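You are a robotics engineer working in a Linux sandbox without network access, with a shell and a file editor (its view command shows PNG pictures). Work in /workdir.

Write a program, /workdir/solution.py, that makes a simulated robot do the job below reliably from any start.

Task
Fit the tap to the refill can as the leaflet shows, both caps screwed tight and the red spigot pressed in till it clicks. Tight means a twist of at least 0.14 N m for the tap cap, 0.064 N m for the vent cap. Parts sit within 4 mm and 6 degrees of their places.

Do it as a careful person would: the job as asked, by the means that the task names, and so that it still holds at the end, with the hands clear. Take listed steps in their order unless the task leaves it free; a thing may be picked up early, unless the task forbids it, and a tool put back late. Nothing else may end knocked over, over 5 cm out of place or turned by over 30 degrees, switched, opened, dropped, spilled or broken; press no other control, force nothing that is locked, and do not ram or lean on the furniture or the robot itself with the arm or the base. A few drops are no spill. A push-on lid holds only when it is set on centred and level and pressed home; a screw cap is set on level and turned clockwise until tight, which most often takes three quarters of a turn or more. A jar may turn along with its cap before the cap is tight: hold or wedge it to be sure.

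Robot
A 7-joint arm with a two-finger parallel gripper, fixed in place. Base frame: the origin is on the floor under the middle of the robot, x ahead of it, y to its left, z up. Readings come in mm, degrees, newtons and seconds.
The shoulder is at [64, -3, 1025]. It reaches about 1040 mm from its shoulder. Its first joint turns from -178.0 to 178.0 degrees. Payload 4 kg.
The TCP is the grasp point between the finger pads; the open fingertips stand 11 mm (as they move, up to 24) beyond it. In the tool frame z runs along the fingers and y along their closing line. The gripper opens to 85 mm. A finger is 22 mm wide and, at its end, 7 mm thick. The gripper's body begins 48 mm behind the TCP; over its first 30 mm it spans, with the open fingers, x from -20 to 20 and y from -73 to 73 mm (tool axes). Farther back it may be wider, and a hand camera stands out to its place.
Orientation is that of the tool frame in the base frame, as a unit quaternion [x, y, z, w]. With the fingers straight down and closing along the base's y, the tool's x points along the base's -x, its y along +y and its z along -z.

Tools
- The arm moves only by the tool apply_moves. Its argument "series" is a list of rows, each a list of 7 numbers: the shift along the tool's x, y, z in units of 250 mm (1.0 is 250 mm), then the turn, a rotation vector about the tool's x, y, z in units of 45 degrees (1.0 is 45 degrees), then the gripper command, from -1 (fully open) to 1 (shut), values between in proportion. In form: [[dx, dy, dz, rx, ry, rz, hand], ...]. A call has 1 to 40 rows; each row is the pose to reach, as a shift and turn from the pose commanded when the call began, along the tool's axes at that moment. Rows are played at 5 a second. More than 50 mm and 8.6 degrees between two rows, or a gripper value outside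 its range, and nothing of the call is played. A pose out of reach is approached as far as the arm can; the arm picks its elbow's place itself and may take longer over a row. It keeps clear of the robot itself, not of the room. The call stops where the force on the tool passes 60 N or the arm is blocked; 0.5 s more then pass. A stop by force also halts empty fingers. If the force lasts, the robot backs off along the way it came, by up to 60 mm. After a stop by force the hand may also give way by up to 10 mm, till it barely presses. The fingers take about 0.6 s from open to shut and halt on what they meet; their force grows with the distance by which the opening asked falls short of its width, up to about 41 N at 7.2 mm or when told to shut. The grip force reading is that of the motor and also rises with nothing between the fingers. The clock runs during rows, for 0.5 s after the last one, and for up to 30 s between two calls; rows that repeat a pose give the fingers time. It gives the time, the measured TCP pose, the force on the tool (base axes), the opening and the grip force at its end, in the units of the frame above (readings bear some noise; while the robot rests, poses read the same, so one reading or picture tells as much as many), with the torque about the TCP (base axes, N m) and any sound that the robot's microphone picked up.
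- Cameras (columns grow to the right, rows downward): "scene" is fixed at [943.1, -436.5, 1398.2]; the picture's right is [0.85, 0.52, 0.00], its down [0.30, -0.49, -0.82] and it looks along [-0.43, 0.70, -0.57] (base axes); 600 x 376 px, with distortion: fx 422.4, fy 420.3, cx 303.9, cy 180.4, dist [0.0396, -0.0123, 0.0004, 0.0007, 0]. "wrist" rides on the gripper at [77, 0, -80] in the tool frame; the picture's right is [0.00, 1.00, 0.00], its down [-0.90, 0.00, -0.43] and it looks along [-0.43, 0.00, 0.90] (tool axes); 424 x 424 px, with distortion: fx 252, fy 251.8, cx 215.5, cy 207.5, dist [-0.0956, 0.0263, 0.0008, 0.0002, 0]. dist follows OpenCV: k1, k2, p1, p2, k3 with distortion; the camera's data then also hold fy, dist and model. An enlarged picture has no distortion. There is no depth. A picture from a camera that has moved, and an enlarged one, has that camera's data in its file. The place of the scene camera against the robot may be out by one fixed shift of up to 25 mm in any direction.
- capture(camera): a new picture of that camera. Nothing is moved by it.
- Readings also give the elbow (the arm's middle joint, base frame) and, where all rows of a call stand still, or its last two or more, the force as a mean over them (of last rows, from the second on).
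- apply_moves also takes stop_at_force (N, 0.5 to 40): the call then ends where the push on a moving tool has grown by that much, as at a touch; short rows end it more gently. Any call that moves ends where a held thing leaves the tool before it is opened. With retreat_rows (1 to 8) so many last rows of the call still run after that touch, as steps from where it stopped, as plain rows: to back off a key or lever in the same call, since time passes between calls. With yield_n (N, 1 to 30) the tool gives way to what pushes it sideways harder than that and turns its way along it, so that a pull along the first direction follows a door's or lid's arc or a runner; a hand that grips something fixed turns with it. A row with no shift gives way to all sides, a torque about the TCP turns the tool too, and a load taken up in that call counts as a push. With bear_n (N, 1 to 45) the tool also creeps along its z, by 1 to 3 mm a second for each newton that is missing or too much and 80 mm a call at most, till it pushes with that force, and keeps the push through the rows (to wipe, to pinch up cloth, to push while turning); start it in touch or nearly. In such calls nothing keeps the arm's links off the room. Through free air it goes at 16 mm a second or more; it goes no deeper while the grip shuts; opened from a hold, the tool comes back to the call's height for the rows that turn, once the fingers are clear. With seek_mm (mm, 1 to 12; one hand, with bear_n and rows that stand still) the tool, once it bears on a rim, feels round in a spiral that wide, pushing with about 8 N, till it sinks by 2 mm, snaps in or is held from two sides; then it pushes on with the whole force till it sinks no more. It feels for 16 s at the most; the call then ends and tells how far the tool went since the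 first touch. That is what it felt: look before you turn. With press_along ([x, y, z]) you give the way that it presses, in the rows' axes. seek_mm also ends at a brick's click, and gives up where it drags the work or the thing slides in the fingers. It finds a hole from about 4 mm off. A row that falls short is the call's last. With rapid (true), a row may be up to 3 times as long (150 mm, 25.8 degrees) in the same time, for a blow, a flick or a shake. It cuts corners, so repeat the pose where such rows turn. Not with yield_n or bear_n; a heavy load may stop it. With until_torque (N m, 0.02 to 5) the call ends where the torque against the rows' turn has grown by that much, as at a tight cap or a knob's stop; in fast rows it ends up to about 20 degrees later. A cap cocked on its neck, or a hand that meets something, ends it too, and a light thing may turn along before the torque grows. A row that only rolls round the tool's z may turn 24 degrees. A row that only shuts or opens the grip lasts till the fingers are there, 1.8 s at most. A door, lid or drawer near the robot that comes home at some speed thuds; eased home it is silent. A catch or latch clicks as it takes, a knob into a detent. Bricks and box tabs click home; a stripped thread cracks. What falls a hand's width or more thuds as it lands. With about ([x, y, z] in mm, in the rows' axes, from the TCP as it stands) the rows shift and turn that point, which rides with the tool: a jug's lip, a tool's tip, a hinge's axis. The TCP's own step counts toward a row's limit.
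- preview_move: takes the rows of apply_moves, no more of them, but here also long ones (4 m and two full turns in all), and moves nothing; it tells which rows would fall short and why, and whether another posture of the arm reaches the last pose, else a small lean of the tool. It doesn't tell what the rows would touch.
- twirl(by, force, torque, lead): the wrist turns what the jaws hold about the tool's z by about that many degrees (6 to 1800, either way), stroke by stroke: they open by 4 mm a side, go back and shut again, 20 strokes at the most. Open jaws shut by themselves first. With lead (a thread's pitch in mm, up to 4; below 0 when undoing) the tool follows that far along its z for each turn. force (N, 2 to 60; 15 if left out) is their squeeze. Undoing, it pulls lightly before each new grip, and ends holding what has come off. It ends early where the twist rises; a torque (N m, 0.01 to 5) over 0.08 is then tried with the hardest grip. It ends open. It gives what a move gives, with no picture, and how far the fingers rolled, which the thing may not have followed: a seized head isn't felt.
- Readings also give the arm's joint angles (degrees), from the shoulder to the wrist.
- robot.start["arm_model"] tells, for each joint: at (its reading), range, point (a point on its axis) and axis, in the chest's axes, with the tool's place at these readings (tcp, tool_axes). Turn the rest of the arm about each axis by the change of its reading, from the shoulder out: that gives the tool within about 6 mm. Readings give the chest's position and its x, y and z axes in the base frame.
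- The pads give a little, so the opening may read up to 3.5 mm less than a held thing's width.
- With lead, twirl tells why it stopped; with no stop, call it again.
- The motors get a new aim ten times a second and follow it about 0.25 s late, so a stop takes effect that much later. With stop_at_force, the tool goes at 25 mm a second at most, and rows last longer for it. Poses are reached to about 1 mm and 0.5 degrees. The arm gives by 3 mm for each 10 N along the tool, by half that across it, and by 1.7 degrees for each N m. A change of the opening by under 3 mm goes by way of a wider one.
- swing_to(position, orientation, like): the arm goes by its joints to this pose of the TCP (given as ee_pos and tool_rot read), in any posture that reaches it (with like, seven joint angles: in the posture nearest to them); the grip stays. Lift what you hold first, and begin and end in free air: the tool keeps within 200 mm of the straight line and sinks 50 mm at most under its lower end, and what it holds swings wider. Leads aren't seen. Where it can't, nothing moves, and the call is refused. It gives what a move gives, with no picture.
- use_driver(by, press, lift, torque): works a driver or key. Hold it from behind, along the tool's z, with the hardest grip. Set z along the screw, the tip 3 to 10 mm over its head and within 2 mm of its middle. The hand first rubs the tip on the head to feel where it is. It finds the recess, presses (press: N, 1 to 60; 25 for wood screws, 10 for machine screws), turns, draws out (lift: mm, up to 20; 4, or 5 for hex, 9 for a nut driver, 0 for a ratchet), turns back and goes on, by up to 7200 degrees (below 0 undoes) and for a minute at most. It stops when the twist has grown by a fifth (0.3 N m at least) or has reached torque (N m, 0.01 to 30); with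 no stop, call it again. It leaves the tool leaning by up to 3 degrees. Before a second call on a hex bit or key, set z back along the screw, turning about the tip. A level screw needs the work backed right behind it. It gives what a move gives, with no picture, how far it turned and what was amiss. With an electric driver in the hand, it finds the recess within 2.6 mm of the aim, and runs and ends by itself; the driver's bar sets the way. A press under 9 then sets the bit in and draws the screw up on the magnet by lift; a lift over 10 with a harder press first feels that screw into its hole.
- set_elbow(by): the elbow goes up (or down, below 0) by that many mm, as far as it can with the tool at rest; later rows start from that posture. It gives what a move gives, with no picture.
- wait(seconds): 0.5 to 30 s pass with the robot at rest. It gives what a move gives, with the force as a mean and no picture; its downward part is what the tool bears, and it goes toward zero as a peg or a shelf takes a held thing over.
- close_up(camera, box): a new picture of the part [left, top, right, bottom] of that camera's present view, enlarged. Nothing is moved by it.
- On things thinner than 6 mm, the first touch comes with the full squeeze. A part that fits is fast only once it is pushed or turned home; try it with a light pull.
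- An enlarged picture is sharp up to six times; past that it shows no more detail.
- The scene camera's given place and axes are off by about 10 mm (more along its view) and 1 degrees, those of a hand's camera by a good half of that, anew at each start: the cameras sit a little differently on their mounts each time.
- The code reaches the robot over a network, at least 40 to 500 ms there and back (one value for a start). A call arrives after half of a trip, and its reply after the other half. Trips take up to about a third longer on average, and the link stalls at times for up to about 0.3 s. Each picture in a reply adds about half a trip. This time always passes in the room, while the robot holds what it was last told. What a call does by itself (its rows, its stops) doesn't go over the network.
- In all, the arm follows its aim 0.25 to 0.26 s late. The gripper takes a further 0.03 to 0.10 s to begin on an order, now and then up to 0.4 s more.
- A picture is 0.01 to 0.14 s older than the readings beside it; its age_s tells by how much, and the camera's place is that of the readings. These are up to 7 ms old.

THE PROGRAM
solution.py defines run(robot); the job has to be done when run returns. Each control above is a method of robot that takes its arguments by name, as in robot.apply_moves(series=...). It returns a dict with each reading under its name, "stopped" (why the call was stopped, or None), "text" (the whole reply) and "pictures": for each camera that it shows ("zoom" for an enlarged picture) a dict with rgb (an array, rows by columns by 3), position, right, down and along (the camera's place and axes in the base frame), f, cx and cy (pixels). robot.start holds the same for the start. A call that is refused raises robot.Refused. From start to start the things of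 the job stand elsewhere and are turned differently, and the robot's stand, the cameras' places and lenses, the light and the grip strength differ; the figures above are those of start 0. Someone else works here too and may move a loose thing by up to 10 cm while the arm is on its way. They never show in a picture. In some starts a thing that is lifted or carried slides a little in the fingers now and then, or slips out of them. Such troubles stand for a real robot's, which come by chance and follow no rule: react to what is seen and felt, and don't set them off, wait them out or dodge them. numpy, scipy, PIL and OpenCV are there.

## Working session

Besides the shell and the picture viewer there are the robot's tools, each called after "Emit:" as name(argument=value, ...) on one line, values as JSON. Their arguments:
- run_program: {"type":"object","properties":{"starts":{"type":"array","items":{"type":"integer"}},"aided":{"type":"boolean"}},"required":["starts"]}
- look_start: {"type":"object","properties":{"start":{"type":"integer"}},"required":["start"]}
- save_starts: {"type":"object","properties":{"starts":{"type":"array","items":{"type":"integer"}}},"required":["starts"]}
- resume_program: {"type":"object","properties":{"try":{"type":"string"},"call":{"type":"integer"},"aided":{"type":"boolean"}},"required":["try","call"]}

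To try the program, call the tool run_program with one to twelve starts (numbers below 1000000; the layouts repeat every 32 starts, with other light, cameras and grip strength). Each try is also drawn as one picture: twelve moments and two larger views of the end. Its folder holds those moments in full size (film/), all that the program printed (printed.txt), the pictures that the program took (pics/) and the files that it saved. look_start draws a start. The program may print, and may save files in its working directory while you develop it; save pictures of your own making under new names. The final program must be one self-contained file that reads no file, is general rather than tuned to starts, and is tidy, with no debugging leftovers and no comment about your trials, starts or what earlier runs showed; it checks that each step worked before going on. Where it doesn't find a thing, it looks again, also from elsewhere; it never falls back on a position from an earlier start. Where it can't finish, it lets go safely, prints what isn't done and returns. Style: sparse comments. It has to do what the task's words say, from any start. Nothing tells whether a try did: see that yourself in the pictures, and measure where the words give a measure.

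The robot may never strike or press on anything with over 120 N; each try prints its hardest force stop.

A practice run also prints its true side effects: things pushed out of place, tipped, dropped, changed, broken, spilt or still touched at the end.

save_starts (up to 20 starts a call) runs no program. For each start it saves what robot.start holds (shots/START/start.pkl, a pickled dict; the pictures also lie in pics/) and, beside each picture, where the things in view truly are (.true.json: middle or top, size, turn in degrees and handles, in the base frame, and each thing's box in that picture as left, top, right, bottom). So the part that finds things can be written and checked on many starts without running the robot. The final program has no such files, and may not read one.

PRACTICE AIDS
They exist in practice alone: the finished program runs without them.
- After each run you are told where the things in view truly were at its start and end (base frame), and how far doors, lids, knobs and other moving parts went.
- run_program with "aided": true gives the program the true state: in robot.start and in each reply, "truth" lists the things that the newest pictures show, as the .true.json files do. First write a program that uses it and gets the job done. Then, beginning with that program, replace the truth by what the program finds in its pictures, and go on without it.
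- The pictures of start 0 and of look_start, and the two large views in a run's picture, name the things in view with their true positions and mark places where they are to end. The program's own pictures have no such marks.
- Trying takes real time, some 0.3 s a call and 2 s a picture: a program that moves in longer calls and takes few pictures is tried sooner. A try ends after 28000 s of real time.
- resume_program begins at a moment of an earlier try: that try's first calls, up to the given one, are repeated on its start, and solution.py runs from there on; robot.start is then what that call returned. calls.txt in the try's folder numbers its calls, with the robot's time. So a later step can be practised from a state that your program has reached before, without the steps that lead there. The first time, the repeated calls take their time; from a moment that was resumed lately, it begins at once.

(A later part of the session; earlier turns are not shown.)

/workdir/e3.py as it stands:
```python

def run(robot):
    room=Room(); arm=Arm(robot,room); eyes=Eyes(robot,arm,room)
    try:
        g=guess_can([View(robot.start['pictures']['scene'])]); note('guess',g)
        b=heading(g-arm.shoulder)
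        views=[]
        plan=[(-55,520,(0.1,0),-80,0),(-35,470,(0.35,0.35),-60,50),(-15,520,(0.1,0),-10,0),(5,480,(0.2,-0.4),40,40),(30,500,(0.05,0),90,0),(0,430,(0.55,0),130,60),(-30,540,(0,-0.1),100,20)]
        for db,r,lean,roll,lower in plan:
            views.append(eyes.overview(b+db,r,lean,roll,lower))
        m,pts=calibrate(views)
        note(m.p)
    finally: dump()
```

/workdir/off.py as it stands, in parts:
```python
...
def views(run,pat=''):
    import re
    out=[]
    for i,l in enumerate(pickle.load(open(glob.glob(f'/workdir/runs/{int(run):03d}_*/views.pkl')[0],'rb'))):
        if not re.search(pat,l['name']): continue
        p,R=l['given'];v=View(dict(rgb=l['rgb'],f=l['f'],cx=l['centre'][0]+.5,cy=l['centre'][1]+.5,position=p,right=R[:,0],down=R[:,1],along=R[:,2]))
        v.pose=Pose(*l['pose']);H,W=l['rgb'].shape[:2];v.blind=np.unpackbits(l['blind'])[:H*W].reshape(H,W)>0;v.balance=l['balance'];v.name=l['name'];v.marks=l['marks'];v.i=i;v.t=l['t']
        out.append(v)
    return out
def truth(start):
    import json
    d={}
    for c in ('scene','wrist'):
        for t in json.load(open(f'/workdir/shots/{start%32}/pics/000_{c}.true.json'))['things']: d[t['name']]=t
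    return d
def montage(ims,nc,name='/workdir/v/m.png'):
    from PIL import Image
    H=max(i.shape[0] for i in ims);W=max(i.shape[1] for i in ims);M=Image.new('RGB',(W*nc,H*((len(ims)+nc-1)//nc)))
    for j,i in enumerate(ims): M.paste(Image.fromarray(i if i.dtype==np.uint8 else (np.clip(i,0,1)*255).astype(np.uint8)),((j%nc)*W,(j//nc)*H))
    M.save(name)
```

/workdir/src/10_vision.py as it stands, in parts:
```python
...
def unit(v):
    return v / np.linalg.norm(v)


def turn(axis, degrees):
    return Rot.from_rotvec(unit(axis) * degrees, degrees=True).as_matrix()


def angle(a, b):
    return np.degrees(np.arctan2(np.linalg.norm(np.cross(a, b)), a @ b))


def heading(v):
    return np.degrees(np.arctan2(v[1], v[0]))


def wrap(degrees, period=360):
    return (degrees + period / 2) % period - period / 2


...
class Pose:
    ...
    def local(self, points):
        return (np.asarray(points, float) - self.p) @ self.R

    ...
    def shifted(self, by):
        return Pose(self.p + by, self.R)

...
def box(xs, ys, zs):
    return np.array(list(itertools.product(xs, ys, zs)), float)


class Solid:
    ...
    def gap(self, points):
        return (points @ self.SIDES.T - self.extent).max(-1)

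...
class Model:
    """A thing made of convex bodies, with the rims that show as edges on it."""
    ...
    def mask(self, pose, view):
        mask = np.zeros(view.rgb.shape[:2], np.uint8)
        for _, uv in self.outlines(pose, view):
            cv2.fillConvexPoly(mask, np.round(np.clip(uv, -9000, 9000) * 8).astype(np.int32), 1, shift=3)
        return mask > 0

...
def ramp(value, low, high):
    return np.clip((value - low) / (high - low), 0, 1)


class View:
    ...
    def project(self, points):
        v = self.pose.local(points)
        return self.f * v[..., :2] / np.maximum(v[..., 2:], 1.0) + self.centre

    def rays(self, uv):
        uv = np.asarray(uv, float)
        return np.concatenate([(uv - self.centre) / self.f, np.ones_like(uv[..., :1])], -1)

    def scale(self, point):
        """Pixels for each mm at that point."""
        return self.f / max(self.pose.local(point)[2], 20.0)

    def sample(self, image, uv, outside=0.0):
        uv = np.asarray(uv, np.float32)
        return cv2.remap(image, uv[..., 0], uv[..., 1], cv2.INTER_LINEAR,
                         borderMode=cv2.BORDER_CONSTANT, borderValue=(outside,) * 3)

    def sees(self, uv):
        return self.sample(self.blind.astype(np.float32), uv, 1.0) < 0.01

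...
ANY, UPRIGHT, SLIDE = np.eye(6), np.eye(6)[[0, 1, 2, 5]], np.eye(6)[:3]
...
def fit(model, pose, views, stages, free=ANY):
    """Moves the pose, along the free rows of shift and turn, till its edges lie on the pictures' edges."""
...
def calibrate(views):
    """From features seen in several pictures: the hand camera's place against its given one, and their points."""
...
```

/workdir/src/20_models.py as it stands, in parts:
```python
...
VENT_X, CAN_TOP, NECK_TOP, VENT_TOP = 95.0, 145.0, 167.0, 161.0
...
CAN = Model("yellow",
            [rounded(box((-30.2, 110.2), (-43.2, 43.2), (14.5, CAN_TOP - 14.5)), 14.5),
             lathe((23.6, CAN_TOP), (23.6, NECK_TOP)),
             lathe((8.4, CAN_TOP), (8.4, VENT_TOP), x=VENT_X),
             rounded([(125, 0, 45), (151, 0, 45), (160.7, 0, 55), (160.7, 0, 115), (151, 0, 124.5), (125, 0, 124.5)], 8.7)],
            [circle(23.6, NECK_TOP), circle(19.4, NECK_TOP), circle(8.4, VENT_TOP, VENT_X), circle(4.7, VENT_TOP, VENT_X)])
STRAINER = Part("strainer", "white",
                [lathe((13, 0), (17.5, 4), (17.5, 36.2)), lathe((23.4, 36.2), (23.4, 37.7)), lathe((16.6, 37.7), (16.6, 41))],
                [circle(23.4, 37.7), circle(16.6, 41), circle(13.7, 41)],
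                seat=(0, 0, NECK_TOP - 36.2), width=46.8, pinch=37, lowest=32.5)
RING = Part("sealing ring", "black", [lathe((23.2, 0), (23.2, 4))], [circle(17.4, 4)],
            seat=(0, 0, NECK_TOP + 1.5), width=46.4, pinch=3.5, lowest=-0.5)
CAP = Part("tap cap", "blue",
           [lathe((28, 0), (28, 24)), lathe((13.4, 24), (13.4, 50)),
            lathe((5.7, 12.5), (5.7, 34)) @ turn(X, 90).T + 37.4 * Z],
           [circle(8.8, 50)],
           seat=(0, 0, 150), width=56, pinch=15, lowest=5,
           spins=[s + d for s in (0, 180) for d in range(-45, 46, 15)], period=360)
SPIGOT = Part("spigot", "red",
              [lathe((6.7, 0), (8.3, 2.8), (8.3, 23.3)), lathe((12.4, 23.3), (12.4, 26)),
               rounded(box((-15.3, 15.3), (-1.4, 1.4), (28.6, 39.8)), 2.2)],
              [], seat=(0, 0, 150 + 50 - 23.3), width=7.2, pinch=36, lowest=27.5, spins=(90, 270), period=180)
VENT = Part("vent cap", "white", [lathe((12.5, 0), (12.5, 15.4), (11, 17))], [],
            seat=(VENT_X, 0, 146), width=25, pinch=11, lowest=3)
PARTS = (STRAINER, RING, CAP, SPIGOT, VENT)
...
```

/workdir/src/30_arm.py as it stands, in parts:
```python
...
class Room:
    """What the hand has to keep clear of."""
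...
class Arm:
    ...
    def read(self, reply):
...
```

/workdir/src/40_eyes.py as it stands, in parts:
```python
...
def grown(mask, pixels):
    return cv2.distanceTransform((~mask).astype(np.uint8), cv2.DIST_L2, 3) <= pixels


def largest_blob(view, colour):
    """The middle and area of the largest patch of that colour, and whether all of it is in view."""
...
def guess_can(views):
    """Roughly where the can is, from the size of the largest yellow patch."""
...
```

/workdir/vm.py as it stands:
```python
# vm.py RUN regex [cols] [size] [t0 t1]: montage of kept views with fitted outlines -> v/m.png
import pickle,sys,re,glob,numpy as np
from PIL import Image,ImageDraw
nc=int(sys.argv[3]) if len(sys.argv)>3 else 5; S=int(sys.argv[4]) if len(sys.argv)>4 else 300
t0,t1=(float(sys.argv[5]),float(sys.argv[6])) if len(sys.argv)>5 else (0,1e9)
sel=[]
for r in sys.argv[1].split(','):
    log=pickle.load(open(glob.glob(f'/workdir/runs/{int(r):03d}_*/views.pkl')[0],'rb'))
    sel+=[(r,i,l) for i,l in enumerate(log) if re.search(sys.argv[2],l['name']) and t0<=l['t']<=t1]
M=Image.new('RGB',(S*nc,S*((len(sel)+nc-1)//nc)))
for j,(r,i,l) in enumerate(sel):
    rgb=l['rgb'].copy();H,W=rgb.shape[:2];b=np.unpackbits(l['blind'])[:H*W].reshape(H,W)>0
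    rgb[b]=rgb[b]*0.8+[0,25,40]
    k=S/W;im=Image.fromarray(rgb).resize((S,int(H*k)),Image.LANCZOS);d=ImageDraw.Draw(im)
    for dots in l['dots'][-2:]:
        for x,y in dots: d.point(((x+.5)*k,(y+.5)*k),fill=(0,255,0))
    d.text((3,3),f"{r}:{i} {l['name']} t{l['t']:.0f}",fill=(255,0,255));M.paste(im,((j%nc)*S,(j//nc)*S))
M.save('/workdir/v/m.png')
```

Emit:
run_program(starts=[0,1,2,6,7,9,11,12,15])

```text
start 0: the program ran to its end; ended at 32 s after 18 calls; force stops 0; side effects: none; picture: runs/006_start0/film.png
truly, at the start (base frame, mm): refill can middle [499.0, 398.0, 823.0], turned -178.0 degrees; strainer cup middle [645.0, 232.0, 761.0], turned 80.0 degrees; sealing ring middle [663.0, 31.0, 764.0], turned -49.0 degrees; tap cap middle [661.0, -78.0, 767.0], turned 17.0 degrees; tap spigot middle [551.0, 185.0, 761.0], turned -62.0 degrees; vent cap middle [741.0, -23.0, 758.0], turned -158.0 degrees; tap parts board middle [736.0, 39.0, 758.0], turned -49.0 degrees
truly, at the end (base frame, mm): refill can middle [499.0, 398.0, 823.0], turned -178.0 degrees; strainer cup middle [645.0, 232.0, 761.0], turned 80.0 degrees; sealing ring middle [663.0, 31.0, 764.0], turned -49.0 degrees; tap cap middle [661.0, -78.0, 767.0], turned 17.0 degrees; tap spigot middle [551.0, 185.0, 761.0], turned -62.0 degrees; vent cap middle [741.0, -23.0, 758.0], turned -158.0 degrees; tap parts board middle [736.0, 39.0, 758.0], turned -49.0 degrees

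start 1: the program ran to its end; ended at 39 s after 18 calls; force stops 0; side effects: none; picture: runs/006_start1/film.png
truly, at the start (base frame, mm): refill can middle [482.0, 478.0, 823.0], turned 58.0 degrees; strainer cup middle [604.0, 383.0, 761.0], turned 1.0 degrees; sealing ring middle [667.0, 171.0, 764.0], turned -45.0 degrees; tap cap middle [574.0, 287.0, 765.0], turned -122.0 degrees; tap spigot middle [774.0, 122.0, 771.0], turned -16.0 degrees; vent cap middle [493.0, 306.0, 748.0], turned 108.0 degrees
truly, at the end (base frame, mm): refill can middle [482.0, 478.0, 823.0], turned 58.0 degrees; strainer cup middle [604.0, 383.0, 761.0], turned 1.0 degrees; sealing ring middle [667.0, 171.0, 764.0], turned -45.0 degrees; tap cap middle [574.0, 287.0, 765.0], turned -122.0 degrees; tap spigot middle [774.0, 122.0, 771.0], turned -16.0 degrees; vent cap middle [493.0, 306.0, 748.0], turned 108.0 degrees; tap parts board middle [740.0, 184.0, 758.0], turned -45.0 degrees

start 2: the program ran to its end; ended at 33 s after 19 calls; force stops 0; side effects: none; picture: runs/006_start2/film.png
truly, at the start (base frame, mm): refill can middle [489.0, 504.0, 823.0], turned 131.0 degrees; strainer cup middle [649.0, 363.0, 761.0], turned -36.0 degrees; sealing ring middle [674.0, 168.0, 764.0], turned -45.0 degrees; tap cap middle [464.0, 320.0, 765.0], turned 92.0 degrees; tap spigot middle [577.0, 286.0, 761.0], turned 148.0 degrees; vent cap middle [874.0, 81.0, 748.0], turned -12.0 degrees
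truly, at the end (base frame, mm): refill can middle [489.0, 504.0, 823.0], turned 131.0 degrees; strainer cup middle [649.0, 363.0, 761.0], turned -36.0 degrees; sealing ring middle [674.0, 168.0, 764.0], turned -45.0 degrees; tap cap middle [464.0, 320.0, 765.0], turned 92.0 degrees; tap spigot middle [577.0, 286.0, 761.0], turned 148.0 degrees; vent cap middle [874.0, 81.0, 748.0], turned -12.0 degrees; tap parts board middle [746.0, 180.0, 758.0], turned -45.0 degrees

start 6: the program ran to its end; ended at 31 s after 18 calls; force stops 0; side effects: none; picture: runs/006_start6/film.png
truly, at the start (base frame, mm): refill can middle [494.0, 482.0, 823.0], turned -9.0 degrees; strainer cup middle [820.0, 188.0, 761.0], turned -69.0 degrees; sealing ring middle [639.0, 274.0, 764.0], turned -45.0 degrees; tap cap middle [687.0, 407.0, 772.0], turned 71.0 degrees; tap spigot middle [622.0, 197.0, 761.0], turned -11.0 degrees; vent cap middle [733.0, 165.0, 752.0], turned -135.0 degrees
truly, at the end (base frame, mm): refill can middle [494.0, 482.0, 823.0], turned -9.0 degrees; strainer cup middle [820.0, 188.0, 761.0], turned -69.0 degrees; sealing ring middle [639.0, 274.0, 764.0], turned -45.0 degrees; tap cap middle [687.0, 407.0, 772.0], turned 71.0 degrees; tap spigot middle [622.0, 197.0, 761.0], turned -11.0 degrees; vent cap middle [733.0, 165.0, 752.0], turned -135.0 degrees; tap parts board middle [711.0, 286.0, 758.0], turned -45.0 degrees

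start 7: the program ran to its end; ended at 26 s after 19 calls; force stops 0; side effects: none; picture: runs/006_start7/film.png
truly, at the start (base frame, mm): refill can middle [513.0, 503.0, 823.0], turned -124.0 degrees; strainer cup middle [485.0, 306.0, 761.0], turned 148.0 degrees; sealing ring middle [638.0, 192.0, 764.0], turned -48.0 degrees; tap cap middle [656.0, 371.0, 765.0], turned -85.0 degrees; tap spigot middle [707.0, 144.0, 771.0], turned -23.0 degrees; vent cap middle [750.0, 70.0, 748.0], turned -54.0 degrees
truly, at the end (base frame, mm): refill can middle [513.0, 503.0, 823.0], turned -124.0 degrees; strainer cup middle [485.0, 306.0, 761.0], turned 148.0 degrees; sealing ring middle [638.0, 192.0, 764.0], turned -48.0 degrees; tap cap middle [656.0, 371.0, 765.0], turned -85.0 degrees; tap spigot middle [707.0, 144.0, 771.0], turned -23.0 degrees; vent cap middle [750.0, 70.0, 748.0], turned -54.0 degrees; tap parts board middle [711.0, 201.0, 758.0], turned -48.0 degrees

start 9: the program ran to its end; ended at 31 s after 19 calls; force stops 0; side effects: none; picture: runs/006_start9/film.png
truly, at the start (base frame, mm): refill can middle [392.0, 498.0, 823.0], turned -32.0 degrees; strainer cup middle [712.0, 146.0, 761.0], turned 73.0 degrees; sealing ring middle [532.0, 238.0, 764.0], turned -45.0 degrees; tap cap middle [529.0, 389.0, 765.0], turned -64.0 degrees; tap spigot middle [636.0, 334.0, 771.0], turned 4.0 degrees; vent cap middle [493.0, 186.0, 748.0], turned -129.0 degrees
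truly, at the end (base frame, mm): refill can middle [392.0, 498.0, 823.0], turned -32.0 degrees; strainer cup middle [712.0, 146.0, 761.0], turned 73.0 degrees; sealing ring middle [532.0, 238.0, 764.0], turned -45.0 degrees; tap cap middle [529.0, 389.0, 765.0], turned -64.0 degrees; tap spigot middle [636.0, 334.0, 771.0], turned 4.0 degrees; vent cap middle [493.0, 186.0, 748.0], turned -129.0 degrees; tap parts board middle [605.0, 251.0, 758.0], turned -45.0 degrees; tap leaflet middle [724.0, 453.0, 873.0], turned -48.0 degrees

start 11: the program ran to its end; ended at 36 s after 18 calls; force stops 0; side effects: none; picture: runs/006_start11/film.png
truly, at the start (base frame, mm): refill can middle [409.0, 548.0, 823.0], turned 31.0 degrees; strainer cup middle [559.0, 404.0, 761.0], turned -31.0 degrees; sealing ring middle [603.0, 238.0, 764.0], turned -45.0 degrees; tap cap middle [830.0, 201.0, 765.0], turned 132.0 degrees; tap spigot middle [710.0, 99.0, 761.0], turned 68.0 degrees; vent cap middle [778.0, 316.0, 752.0], turned -42.0 degrees
truly, at the end (base frame, mm): refill can middle [409.0, 548.0, 823.0], turned 31.0 degrees; strainer cup middle [559.0, 404.0, 761.0], turned -31.0 degrees; sealing ring middle [603.0, 238.0, 764.0], turned -45.0 degrees; tap cap middle [830.0, 201.0, 765.0], turned 132.0 degrees; tap spigot middle [710.0, 99.0, 761.0], turned 68.0 degrees; vent cap middle [778.0, 316.0, 752.0], turned -42.0 degrees; tap parts board middle [675.0, 251.0, 758.0], turned -45.0 degrees

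start 12: the program ran to its end; ended at 27 s after 19 calls; force stops 0; side effects: none; picture: runs/006_start12/film.png
truly, at the start (base frame, mm): refill can middle [322.0, 441.0, 823.0], turned 165.0 degrees; strainer cup middle [413.0, 265.0, 761.0], turned 89.0 degrees; sealing ring middle [550.0, 137.0, 764.0], turned -40.0 degrees; tap cap middle [512.0, 319.0, 765.0], turned 66.0 degrees; tap spigot middle [482.0, 113.0, 761.0], turned -70.0 degrees; vent cap middle [638.0, 288.0, 753.0], turned 100.0 degrees; tap parts board middle [621.0, 157.0, 758.0], turned -40.0 degrees
truly, at the end (base frame, mm): refill can middle [322.0, 441.0, 823.0], turned 165.0 degrees; strainer cup middle [413.0, 265.0, 761.0], turned 89.0 degrees; sealing ring middle [550.0, 137.0, 764.0], turned -40.0 degrees; tap cap middle [512.0, 319.0, 765.0], turned 66.0 degrees; tap spigot middle [482.0, 113.0, 761.0], turned -70.0 degrees; vent cap middle [638.0, 288.0, 753.0], turned 100.0 degrees; tap leaflet middle [758.0, 364.0, 873.0], turned -45.0 degrees; tap parts board middle [621.0, 157.0, 758.0], turned -40.0 degrees

start 15: the program ran to its end; ended at 36 s after 18 calls; force stops 0; side effects: none; picture: runs/006_start15/film.png
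truly, at the start (base frame, mm): refill can middle [625.0, 244.0, 823.0], turned -136.0 degrees; strainer cup middle [801.0, 55.0, 771.0], turned -24.0 degrees; sealing ring middle [687.0, 105.0, 764.0], turned -43.0 degrees; tap cap middle [730.0, 171.0, 775.0], turned -45.0 degrees; tap spigot middle [777.0, -40.0, 761.0], turned 51.0 degrees; vent cap middle [668.0, 28.0, 748.0], turned 158.0 degrees; tap parts board middle [759.0, 120.0, 758.0], turned -43.0 degrees; tap leaflet middle [865.0, 317.0, 873.0], turned -45.0 degrees
truly, at the end (base frame, mm): refill can middle [625.0, 244.0, 823.0], turned -136.0 degrees; strainer cup middle [801.0, 55.0, 771.0], turned -24.0 degrees; sealing ring middle [687.0, 105.0, 764.0], turned -43.0 degrees; tap cap middle [730.0, 171.0, 775.0], turned -45.0 degrees; tap spigot middle [777.0, -40.0, 761.0], turned 51.0 degrees; vent cap middle [668.0, 28.0, 748.0], turned 158.0 degrees
```

```bash
cd /workdir
grep -h -E 'CAL|guess|!!' runs/006_*/notes.txt | cut -c1-200; cat runs/006_start7/trace.txt | cut -c1-200
sed -i "s/glob.glob(f'\/workdir\/runs\/{int(r):03d}_\*\/views.pkl')/glob.glob('\/workdir\/runs\/%03d_start%s\/views.pkl'%(int(r.split(':')[0]),(r+':*').split(':')[1]))/" vm.py
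sed -i "s/glob.glob(f'\/workdir\/runs\/{int(run):03d}_\*\/views.pkl')/glob.glob('\/workdir\/runs\/%03d_start%s\/views.pkl'%(int(str(run).split(':')[0]),(str(run)+':*').split(':')[1]))/" off.py
python3 vm.py 6:7,6:1,6:15 . 7 260
```

```text
[0] guess [559.93 328.91 869.99]
[6] !! ['raise_elbow', 'travel', 'overview'] None {'out of reach, approached as far as the arm can': 'row 1'}
[14] !! ['raise_elbow', 'travel', 'overview'] None {'out of reach, approached as far as the arm can': 'row 1'}
[20] !! ['raise_elbow', 'travel', 'overview'] None {'out of reach, approached as far as the arm can': 'row 1'}
[25] !! ['raise_elbow', 'travel', 'overview'] None {'out of reach, approached as far as the arm can': 'row 1'}
[32] CAL 1784 1607 [-2.41  2.7   1.12  2.66 -5.61 -1.78] [0.09 0.21 0.2  0.16 0.08 0.12]
[0] guess [464.31 470.26 804.13]
[10] !! ['raise_elbow', 'travel', 'overview'] None {'out of reach, approached as far as the arm can': 'row 1'}
[18] !! ['raise_elbow', 'travel', 'overview'] None {'out of reach, approached as far as the arm can': 'row 1'}
[24] !! ['raise_elbow', 'travel', 'overview'] None {'out of reach, approached as far as the arm can': 'row 1'}
[30] !! ['raise_elbow', 'travel', 'overview'] None {'out of reach, approached as far as the arm can': 'row 1'}
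[38] CAL 2013 1828 [3.44 1.05 0.81 4.33 0.56 1.86] [0.11 0.22 0.16 0.19 0.09 0.12]
[0] guess [400.76 589.   826.01]
[10] !! ['raise_elbow', 'travel', 'overview'] None {'out of reach, approached as far as the arm can': 'row 1'}
[13] !! ['raise_elbow', 'travel', 'overview'] None {'out of reach, approached as far as the arm can': 'row 1'}
[27] !! ['raise_elbow', 'travel', 'overview'] None {'out of reach, approached as far as the arm can': 'row 1'}
[35] !! ['raise_elbow', 'travel', 'overview'] None {'out of reach, approached as far as the arm can': 'row 1'}
[35] CAL 2088 1903 [ 0.37  7.51 -9.31 -3.88 -9.26 11.49] [0.08 0.16 0.16 0.14 0.07 0.11]
[0] guess [318.03 446.26 848.65]
[5] !! ['raise_elbow', 'travel', 'overview'] None {'out of reach, approached as far as the arm can': 'row 1'}
[8] !! ['raise_elbow', 'travel', 'overview'] None {'out of reach, approached as far as the arm can': 'row 1'}
[13] !! ['raise_elbow', 'travel', 'overview'] None {'out of reach, approached as far as the arm can': 'row 1'}
[20] !! ['raise_elbow', 'travel', 'overview'] None {'out of reach, approached as far as the arm can': 'row 1'}
[24] !! ['raise_elbow', 'travel', 'overview'] None {'out of reach, approached as far as the arm can': 'row 1'}
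[27] CAL 927 726 [ 2.52 -1.58 11.35 -1.49  0.6   4.26] [0.1  0.23 0.28 0.23 0.12 0.25]
[0] guess [657.9  180.18 865.4 ]
[10] !! ['raise_elbow', 'travel', 'overview'] None {'out of reach, approached as far as the arm can': 'row 1'}
[14] !! ['raise_elbow', 'travel', 'overview'] None {'out of reach, approached as far as the arm can': 'row 1'}
[27] !! ['raise_elbow', 'travel', 'overview'] None {'out of reach, approached as far as the arm can': 'row 1'}
[36] !! ['raise_elbow', 'travel', 'overview'] None {'out of reach, approached as far as the arm can': 'row 1'}
[36] CAL 2368 2295 [-2.04  9.33  4.47 -0.35  6.66 -7.97] [0.16 0.26 0.15 0.2  0.12 0.1 ]
[0] guess [517.45 456.76 845.27]
[10] !! ['raise_elbow', 'travel', 'overview'] None {'out of reach, approached as far as the arm can': 'row 1'}
[14] !! ['raise_elbow', 'travel', 'overview'] None {'out of reach, approached as far as the arm can': 'row 1'}
[22] !! ['raise_elbow', 'travel', 'overview'] None {'out of reach, approached as far as the arm can': 'row 1'}
[26] !! ['raise_elbow', 'travel', 'overview'] None {'out of reach, approached as far as the arm can': 'row 1'}
[30] !! ['raise_elbow', 'travel', 'overview'] None {'out of reach, approached as far as the arm can': 'row 1'}
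[33] CAL 1626 1535 [ -1.61 -11.97 -13.84  -5.31  -8.07   1.4 ] [0.16 0.36 0.2  0.28 0.13 0.15]
[0] guess [488.07 487.08 822.85]
[10] !! ['raise_elbow', 'travel', 'overview'] None {'out of reach, approached as far as the arm can': 'row 1'}
[13] !! ['raise_elbow', 'travel', 'overview'] None {'out of reach, approached as far as the arm can': 'row 1'}
[24] !! ['raise_elbow', 'travel', 'overview'] None {'out of reach, approached as far as the arm can': 'row 1'}
[31] !! ['raise_elbow', 'travel', 'overview'] None {'out of reach, approached as far as the arm can': 'row 1'}
[31] CAL 2856 2696 [ 2.61 -2.91  3.25  8.1   7.55  3.26] [0.1  0.22 0.15 0.17 0.08 0.09]
[0] guess [506.12 526.06 846.14]
[4] !! ['raise_elbow', 'travel', 'overview'] None {'out of reach, approached as far as the arm can': 'row 1'}
[7] !! ['raise_elbow', 'travel', 'overview'] None {'out of reach, approached as far as the arm can': 'row 1'}
[15] !! ['raise_elbow', 'travel', 'overview'] None {'out of reach, approached as far as the arm can': 'row 1'}
[19] !! ['raise_elbow', 'travel', 'overview'] None {'out of reach, approached as far as the arm can': 'row 1'}
[23] !! ['raise_elbow', 'travel', 'overview'] None {'out of reach, approached as far as the arm can': 'row 1'}
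[26] CAL 1791 1687 [-2.89 -1.67 -4.81  2.82  3.91 -2.23] [0.09 0.2  0.16 0.16 0.08 0.12]
[0] guess [362.48 548.93 797.61]
[9] !! ['raise_elbow', 'travel', 'overview'] None {'out of reach, approached as far as the arm can': 'row 1'}
[12] !! ['raise_elbow', 'travel', 'overview'] None {'out of reach, approached as far as the arm can': 'row 1'}
[20] !! ['raise_elbow', 'travel', 'overview'] None {'out of reach, approached as far as the arm can': 'row 1'}
[24] !! ['raise_elbow', 'travel', 'overview'] None {'out of reach, approached as far as the arm can': 'row 1'}
[28] !! ['raise_elbow', 'travel', 'overview'] None {'out of reach, approached as far as the arm can': 'row 1'}
[31] CAL 1435 1228 [-2.65  2.45  5.59 -6.23 -6.19  4.25] [0.07 0.18 0.2  0.17 0.09 0.17]
0.0 __init__<run<<module> p [505.3, -112.6, 1049.4] yaw -0.0 lean 0.0 F [0.9, -0.5, -0.1] T [0.05, 0.0, 0.0] w 85.5 0.0 q [16, 25, 47, 81, -18, 82, -149]  
3.5 play<travel<overview p [578.7, -46.2, 1155.9] yaw 94.7 lean 5.8 F [0.4, -0.8, 0.0] T [0.0, 0.01, 0.01] w 85.5 0.1 q [8, 26, 25, 54, -12, 96, -72]  
4.4 raise_elbow<travel<overview p [578.7, -46.7, 1155.4] yaw 94.7 lean 5.7 F [-0.3, 0.1, 0.1] T [0.01, 0.02, 0.03] w 85.5 0.2 q [8, 26, 25, 54, -12, 96, -72]  {'out of reach, approached as far as the 
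6.4 play<travel<overview p [513.9, 118.4, 1104.2] yaw 116.0 lean 26.4 F [-0.3, -0.2, -0.3] T [-0.01, 0.01, -0.01] w 85.5 0.1 q [12, 10, 15, 90, -28, 69, -57]  
7.2 raise_elbow<travel<overview p [514.2, 118.2, 1104.1] yaw 115.9 lean 26.3 F [0.4, 0.2, 0.8] T [0.03, 0.0, 0.0] w 85.5 0.1 q [12, 10, 15, 90, -28, 69, -57]  {'out of reach, approached as far as the 
10.8 play<travel<overview p [489.0, 296.0, 1154.8] yaw -155.3 lean 5.9 F [0.3, -0.3, -0.1] T [0.02, 0.02, -0.01] w 85.5 0.1 q [33, 26, -3, 54, 1, 95, -10]  
14.4 play<travel<overview p [336.8, 391.7, 1112.8] yaw -69.5 lean 24.4 F [-0.5, -0.2, 0.7] T [0.0, 0.02, -0.01] w 85.5 0.1 q [56, 18, -20, 78, 31, 82, 34]  
15.2 raise_elbow<travel<overview p [337.0, 391.5, 1113.0] yaw -69.6 lean 24.5 F [-0.3, -0.5, 0.0] T [-0.02, 0.01, -0.03] w 85.5 0.0 q [56, 18, -20, 78, 31, 82, 34]  {'out of reach, approached as far a
18.0 play<travel<overview p [148.4, 492.4, 1155.7] yaw -10.2 lean 2.6 F [0.7, -0.5, -0.4] T [0.0, -0.04, -0.04] w 85.5 0.0 q [62, 28, -35, 53, 17, 100, 79]  
19.2 raise_elbow<travel<overview p [148.3, 492.5, 1156.4] yaw -10.3 lean 2.8 F [-1.3, 1.2, 0.7] T [0.0, -0.01, 0.03] w 85.5 0.1 q [68, 27, -23, 54, 10, 99, 83]  {'out of reach, approached as far as th
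22.0 play<travel<overview p [338.1, 327.1, 1094.3] yaw -3.9 lean 29.0 F [-1.2, -1.0, -0.3] T [0.01, 0.0, 0.0] w 85.5 0.1 q [32, -3, -16, 108, -2, 46, 132]  
22.9 raise_elbow<travel<overview p [338.0, 327.5, 1094.0] yaw -3.8 lean 28.9 F [0.3, 0.1, 0.2] T [-0.02, -0.01, -0.02] w 85.5 0.0 q [32, -3, -16, 108, -2, 46, 132]  {'out of reach, approached as far a
26.1 play<travel<overview p [569.3, 183.2, 1135.1] yaw -58.4 lean 5.6 F [0.6, 0.6, -0.4] T [0.01, 0.0, 0.0] w 85.5 0.0 q [24, 34, 2, 43, 4, 103, 101]  
```

View /workdir/v/m.png

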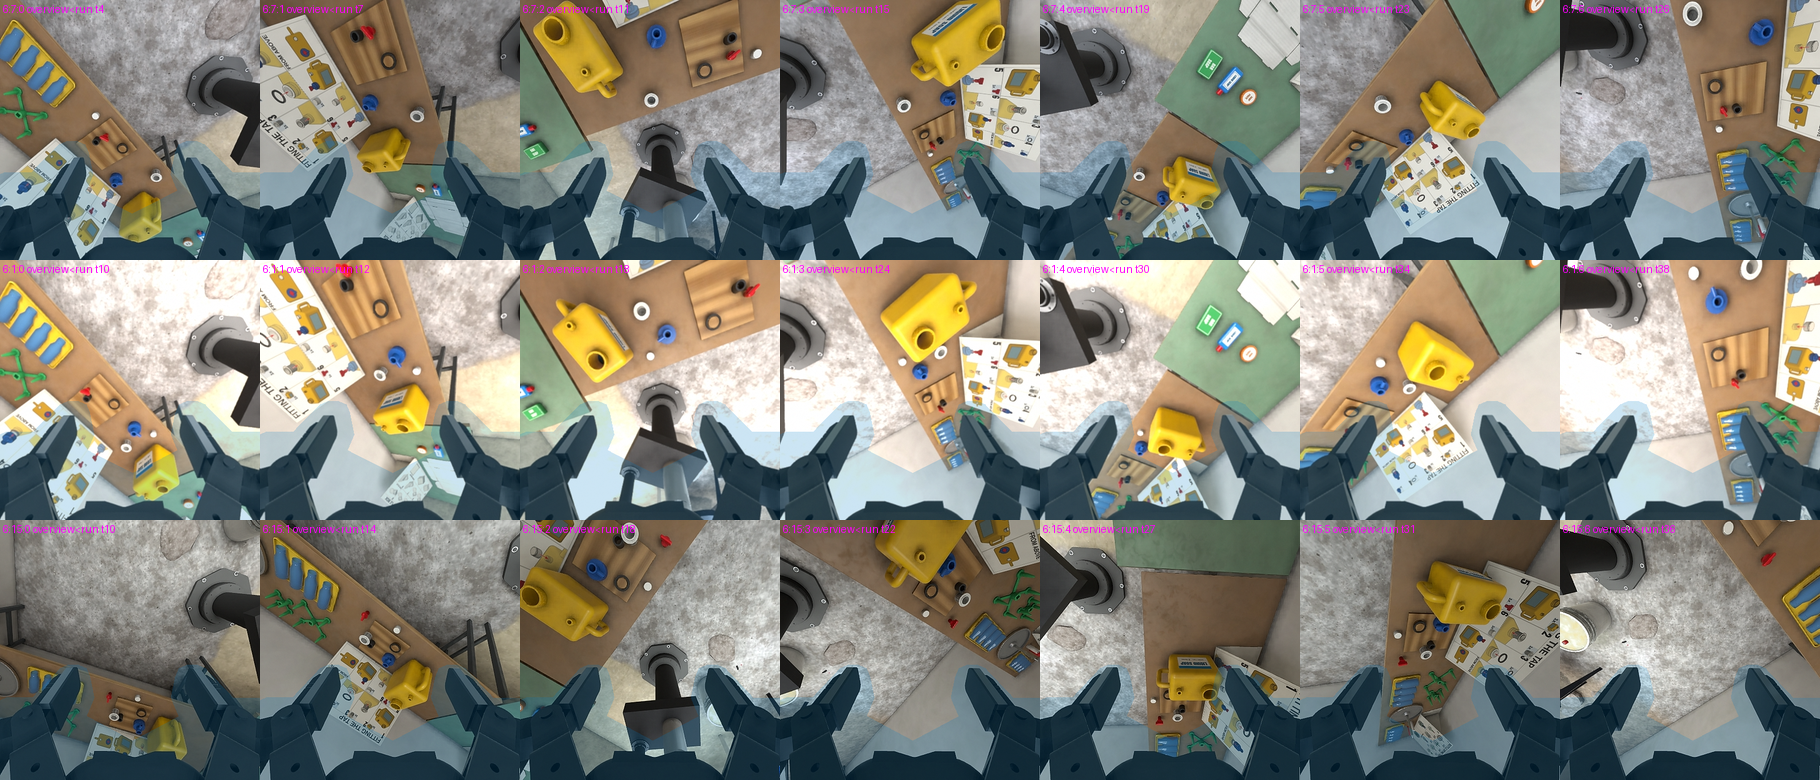

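```bash
cd /workdir
cat > src/50_find.py <<'E'


# ---------------------------------------------------------------- finding things

def overlap(model, pose, views):
    """How well the model's outline and the patch of its colour cover each other, 0 to 1."""
    shares = []
    for view in views:
        inside = model.mask(pose, view)
        around = grown(inside, 0.35 * model.radius * view.scale(pose(model.middle))) & ~inside & ~view.blind
        inside &= ~view.blind
        if inside.sum() > 100:
            shade = view.shade(model.colour)
            shares.append(shade[inside].sum() / (inside.sum() + shade[around].sum()))
    return float(np.mean(shares)) if shares else 0.0


def find_can(views):
    """The can's pose in wide pictures, or None."""
    rough = guess_can(views)
    if rough is None:
        return None
    normal, right, used = 0.01 * np.eye(3), 0.01 * rough, []
    for view in views:
        middle, area, whole = largest_blob(view, "yellow")
        if area > 1200:
            ray = unit(view.pose.R @ view.rays(middle))
            across = np.eye(3) - np.outer(ray, ray)
            if np.linalg.norm(across @ (rough - view.pose.p)) < 250:
                weight = 1.0 if whole else 0.1
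                normal, right = normal + weight * across, right + weight * across @ view.pose.p
                used.append(view)
    middle = np.linalg.solve(normal, right)
    stages = [(r, True) for r in (35, 35, 30, 25, 20, 15, 15, 10, 10, 8)]
    poses = [fit(CAN, Pose(middle, turn(Z, yaw)).shifted(turn(Z, yaw) @ [-45, 0, -80]), used[:5], stages, UPRIGHT)
             for yaw in range(0, 360, 45)]
    poses += [fit(CAN, max(poses, key=lambda p: overlap(CAN, p, used)) @ Pose((80, 0, 0), turn(Z, 180)), used, stages[5:], UPRIGHT)]
    pose = max(poses, key=lambda p: overlap(CAN, p, used))
    pose = fit(CAN, pose, used, [(6, True), (6, True), (4, False), (3, False), (3, False)], UPRIGHT)
    note("can", pose.p, round(pose.yaw, 1), "overlap", round(overlap(CAN, pose, used), 2))  # DEV
    return pose if overlap(CAN, pose, used) > 0.62 else None


def find_leaflet(points, can):
    """The leaning sheet as a slab with its pose: x along its foot, y up its slope."""
    height = points[:, 2] - can.p[2]
    points = points[(height > 15) & (height < 290) & (np.linalg.norm(points - can.p, axis=1) < 750)]
    points = points[np.min([s.gap(can.local(points)) for s in CAN.solids], axis=0) > 10]
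    if len(points) < 20:
        return None
    rng, best = np.random.default_rng(0), np.zeros(len(points), bool)
    for a, b, c in points[rng.integers(len(points), size=(1500, 3))]:
        normal = np.cross(b - a, c - a)
        if np.linalg.norm(normal) > 1000 and 0.2 < abs(unit(normal)[2]) < 0.85:
            on = np.abs((points - a) @ unit(normal)) < 4
            best = on if on.sum() > best.sum() else best
    if best.sum() < 20:
        return None
    middle = points[best].mean(0)
    normal = np.linalg.svd(points[best] - middle, full_matrices=False)[2][2]
    normal *= np.sign(normal[2])
    along = unit(np.cross(Z, normal))
    up = np.cross(normal, along)
    pose = Pose(middle - up * (middle[2] - can.p[2]) / up[2], np.array([along, up, normal]).T)
    spread = pose.local(points[best])[:, 0]
    left, right = np.percentile(spread[np.abs(spread - np.median(spread)) < 400], (0.5, 99.5))
    half = max(215, 420 - (right - left) / 2 + 5)
    note("leaflet", best.sum(), pose([(left + right) / 2, 0, 0]), round(heading(along), 1), round(angle(up, Z), 1), round(right - left), round(half))  # DEV
    return Model("white", [box((-half, half), (0, 335), (-160, 2))]), pose.shifted(along * (left + right) / 2)


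class Plan:
    """The table seen from above, put together from wide pictures."""
    CELL = 2.5

    def __init__(self, views, room):
        self.views, self.room = views, room
        self.can = room.things[CAN]
        steps = np.arange(-750, 750, self.CELL)
        self.xy = np.stack(np.meshgrid(steps, steps), -1) + self.can.p[:2]
        self.levels = {}

    def level(self, height):
        """For each picture: where each cell at that height shows in it, and whether it is in sight."""
        if height not in self.levels:
            points = np.dstack([self.xy, np.full(self.xy.shape[:2], self.room.table + height)])
            self.levels[height] = []
            for view in self.views:
                uv = view.project(points).astype(np.float32)
                seen = view.sees(uv) & (np.linalg.norm(points - view.pose.p, axis=2) < 1.7 * (view.pose.p[2] - points[..., 2]))
                if height < CAN_TOP:
                    seen &= view.sample(CAN.mask(self.can, view).astype(np.float32), uv) < 0.1
                self.levels[height].append((view, uv, seen))
        return self.levels[height]

    def band(self, inner, outer):
        steps = np.arange(-np.ceil(outer / self.CELL), np.ceil(outer / self.CELL) + 1) * self.CELL
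        radius = np.hypot(*np.meshgrid(steps, steps))
        kernel = ((radius >= inner) & (radius <= outer)).astype(np.float32)
        return kernel / kernel.sum()

    def score(self, colour, height, inside, outside):
        """How much each cell looks like a patch of that colour lying on the table or on the can."""
        total, weight = 0, 0
        for view, uv, seen in self.level(height):
            seen = seen.astype(np.float32)

            def mean(shade, bands):
                kernels = [self.band(*b) for b in bands]
                cover = sum(cv2.filter2D(seen, -1, k) for k in kernels)
                return sum(cv2.filter2D(view.sample(shade, uv) * seen, -1, k) for k in kernels) / (cover + 1e-3), cover

            within, cover = mean(view.shade(colour), [inside])
            without = mean(view.shade(colour), outside)[0]
            ground = mean(view.shade("wood" if height < CAN_TOP else "yellow"), outside[-1:])[0]
            share = ramp(cover, 0.6, 0.9) * (view.pose.p[2] - self.room.table - height) ** 2 / (
                ((self.xy - view.pose.p[:2]) ** 2).sum(2) + (view.pose.p[2] - self.room.table - height) ** 2)
            total, weight = total + share * (within - 0.8 * without) * ramp(ground, 0.1, 0.4), weight + share
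        return total / (weight + 0.4)

    def candidates(self, part, count=3):
        """The likeliest places of a part's middle, best first, each with its score."""
        inside, outside, heights = {
            STRAINER: ((0, 19), [(36, 46)], (26,)), RING: ((18, 22), [(0, 11), (30, 38)], (4, 14, 24)),
            CAP: ((0, 22), [(42, 52)], (26,)), SPIGOT: ((0, 9), [(26, 34)], (12, 30)), VENT: ((0, 9), [(21, 28)], (14, 24)),
        }[part]
        found = []
        for height in (*heights, CAN_TOP + heights[0]):
            score = self.score(part.colour, height, inside, outside)
            on_can = CAN.solids[0].gap(self.can.local(np.dstack([self.xy, np.full(score.shape, self.room.table + 70)]))) < 0
            score[on_can != (height > CAN_TOP)] = 0
            peaks = (score > 0.12) & (score == cv2.dilate(score, np.ones((15, 15), np.uint8)))
            found += [(score[i, j], np.r_[self.xy[i, j], self.room.table + height]) for i, j in np.argwhere(peaks)]
        kept = []
        for score, point in sorted(found, key=lambda f: -f[0]):
            if all(np.linalg.norm(point - other) > 35 for _, other in kept):
                kept.append((score, point))
        return kept[:count]

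    def mosaic(self, height, image):
        """The mean of what the pictures show at each cell, and how many of them see it."""
        level = self.level(height)
        count = sum(seen.astype(np.float32) for _, _, seen in level)
        return sum(view.sample(image(view), uv) * seen for view, uv, seen in level) / (count + 1e-3), count
E
cat > t1.py <<'E'
exec(open('/workdir/off.py').read())
import time
ims=[]
for st in (0,1,2,6,7,9,11,12,15):
    vs=views(f'6:{st}');T=truth(st);print('==',st)
    note=lambda *a:None
    m,pts=calibrate(vs)
    note=print
    for v in vs: v.pose=v.given@m
    t0=time.time();can=find_can(vs);t=T['refill can'];print('  err',can([62.5,0,0])-[*t['centre'][:2],740],round(wrap(can.yaw-t['yaw']),1),round(time.time()-t0,1))
    lf=find_leaflet(pts,can)
    room=Room();room.table=can.p[2];room.things[CAN]=can
    pl=Plan(vs,room);t0=time.time()
    for part,n in zip(PARTS,('strainer cup','sealing ring','tap cap','tap spigot','vent cap')):
        print('  ',part.name,[(round(float(s),2),int(np.linalg.norm(p[:2]-T[n]['centre'][:2])),int(p[2]-room.table)) for s,p in pl.candidates(part)],end=';')
    print(round(time.time()-t0,1))
    rgb=np.dstack([pl.mosaic(10,lambda v:v.smooth[...,k].copy())[0] for k in range(3)])
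    w=pl.mosaic(10,lambda v:v.shade('wood'))[0]>.9;c=np.median(rgb[w],0);print('   table',c,c/c[0])
    ims.append(rgb[50:400,200:550].astype(np.uint8))
montage(ims,5)
E
python3 t1.py
```

```text
== 0
can [565.89 400.9  738.63] -177.6 overlap 0.94
  err [ 4.44  0.29 -1.37] 0.4 2.3
leaflet 143 [776.79 182.66 738.63] -43.5 29.9 313 268
   strainer [(0.83, 3, 26), (0.57, 273, 26), (0.54, 198, 26)];   sealing ring [(0.44, 0, 24), (0.26, 379, 4), (0.25, 370, 4)];   tap cap [(0.88, 9, 26), (0.54, 255, 26), (0.35, 423, 26)];   spigot [(0.92, 1, 30)];   vent cap [(0.89, 1, 24), (0.61, 190, 14), (0.6, 269, 14)];24.3
   table [135.07 104.18  75.04] [1.   0.77 0.56]
== 1
can [448.36 422.4  739.45] 57.9 overlap 0.84
  err [-0.47 -2.62 -0.55] -0.1 3.0
leaflet 140 [812.25 302.67 739.45] -45.5 29.9 376 237
   strainer [(0.89, 1, 26), (0.57, 106, 26), (0.52, 376, 26)];   sealing ring [(0.19, 403, 4), (0.17, 366, 4), (0.15, 98, 24)];   tap cap [(0.91, 2, 26), (0.26, 433, 26), (0.25, 620, 26)];   spigot [(0.87, 4, 30)];   vent cap [(0.92, 4, 14), (0.61, 123, 14), (0.58, 390, 24)];27.0
   table [184.6  140.88  97.27] [1.   0.76 0.53]
== 2
can [531.84 456.   738.96] 130.6 overlap 0.95
  err [ 2.19 -0.52 -1.04] -0.4 1.0
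leaflet 61 [824.45 288.58 738.96] -42.7 30.0 388 231
   strainer [(0.85, 2, 26), (0.54, 356, 26), (0.53, 382, 26)];   sealing ring [(0.41, 0, 24), (0.24, 446, 24), (0.23, 382, 24)];   tap cap [(0.89, 6, 26), (0.26, 592, 26), (0.23, 773, 26)];   spigot [(0.91, 0, 30)];   vent cap [(0.82, 5, 14), (0.62, 359, 14), (0.52, 213, 24)];23.5
   table [114.48  89.29  60.55] [1.   0.78 0.53]
== 6
can [429.75 492.5  740.38] -9.1 overlap 0.85
  err [-2.54  0.57  0.38] -0.1 1.1
leaflet 172 [768.58 410.16 740.38] -47.0 30.1 430 215
   strainer [(0.79, 2, 26), (0.58, 174, 26), (0.55, 242, 26)];   sealing ring [(0.35, 129, 14), (0.28, 446, 24), (0.25, 402, 14)];   tap cap [(0.87, 3, 26), (0.23, 580, 26), (0.22, 397, 26)];   spigot [(0.9, 3, 30)];   vent cap [(0.89, 0, 14), (0.64, 81, 14), (0.57, 438, 14)];18.9
   table [109.11  81.67  53.49] [1.   0.75 0.49]
== 7
can [550.61 557.67 739.74] -124.4 overlap 0.89
  err [ 2.32  3.09 -0.26] -0.4 2.5
leaflet 96 [777.67 341.53 739.74] -45.1 30.1 386 232
   strainer [(0.91, 5, 26), (0.57, 452, 26), (0.56, 251, 26)];   sealing ring [(0.48, 0, 24), (0.22, 380, 24), (0.22, 415, 24)];   tap cap [(0.88, 3, 26), (0.37, 443, 26), (0.36, 627, 26)];   spigot [(0.89, 1, 30)];   vent cap [(0.84, 1, 14), (0.59, 371, 24), (0.54, 292, 14)];25.9
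   table [130.1  102.66  74.3 ] [1.   0.79 0.57]
== 9
can [336.74 533.16 739.29] -32.2 overlap 0.85
  err [-2.38  1.84 -0.71] -0.2 1.7
leaflet 355 [648.77 388.99 739.29] -48.3 30.1 385 232
   strainer [(0.82, 3, 26), (0.64, 170, 26), (0.62, 133, 26)];   sealing ring [(0.29, 532, 24), (0.29, 145, 4), (0.28, 450, 24)];   tap cap [(0.91, 0, 26), (0.32, 438, 26), (0.26, 563, 26)];   spigot [(0.89, 1, 30)];   vent cap [(0.83, 5, 14), (0.65, 263, 14), (0.58, 259, 24)];34.2
   table [108.37  83.53  56.4 ] [1.   0.77 0.52]
== 11
can [354.03 513.9  739.  ] 31.4 overlap 0.88
  err [-1.63 -1.52 -1.  ] 0.4 1.7
leaflet 237 [745.86 367.62 739.  ] -45.1 30.1 391 229
   strainer [(0.9, 3, 26), (0.62, 123, 26), (0.59, 290, 26)];   sealing ring [(0.27, 1, 24), (0.25, 448, 24), (0.22, 383, 24)];   tap cap [(0.76, 5, 26), (0.4, 164, 26), (0.29, 218, 26)];   spigot [(0.84, 0, 30)];   vent cap [(0.71, 6, 14), (0.61, 243, 14), (0.59, 255, 14)];28.9
   table [127.96  99.43  69.76] [1.   0.78 0.55]
== 12
can [383.58 423.65 739.94] 164.8 overlap 0.95
  err [ 1.28 -0.92 -0.06] -0.2 2.6
leaflet 194 [658.57 321.06 739.94] -45.1 30.0 330 260
   strainer [(0.91, 2, 26), (0.61, 362, 26), (0.57, 421, 26)];   sealing ring [(0.3, 1, 24), (0.28, 197, 14), (0.26, 424, 24)];   tap cap [(0.9, 6, 26), (0.46, 450, 26), (0.38, 518, 26)];   spigot [(0.82, 1, 30)];   vent cap [(0.89, 2, 14), (0.64, 63, 14), (0.6, 225, 24)];22.5
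   table [113.05  88.71  63.73] [1.   0.78 0.56]
== 15
can [672.43 288.64 738.23] -135.7 overlap 0.9
  err [ 2.73  0.96 -1.77] 0.3 1.0
leaflet 27 [812.76 227.16 738.23] -44.7 30.2 336 257
   strainer [(0.72, 9, 26), (0.57, 142, 26), (0.5, 365, 26)];   sealing ring [(0.38, 1, 24), (0.34, 74, 14), (0.27, 254, 4)];   tap cap [(0.83, 8, 26), (0.38, 350, 26), (0.28, 416, 26)];   spigot [(0.88, 2, 30), (0.23, 352, 157)];   vent cap [(0.88, 1, 14), (0.62, 131, 14), (0.59, 246, 24)];20.7
   table [103.7   82.61  57.49] [1.   0.8  0.55]
```

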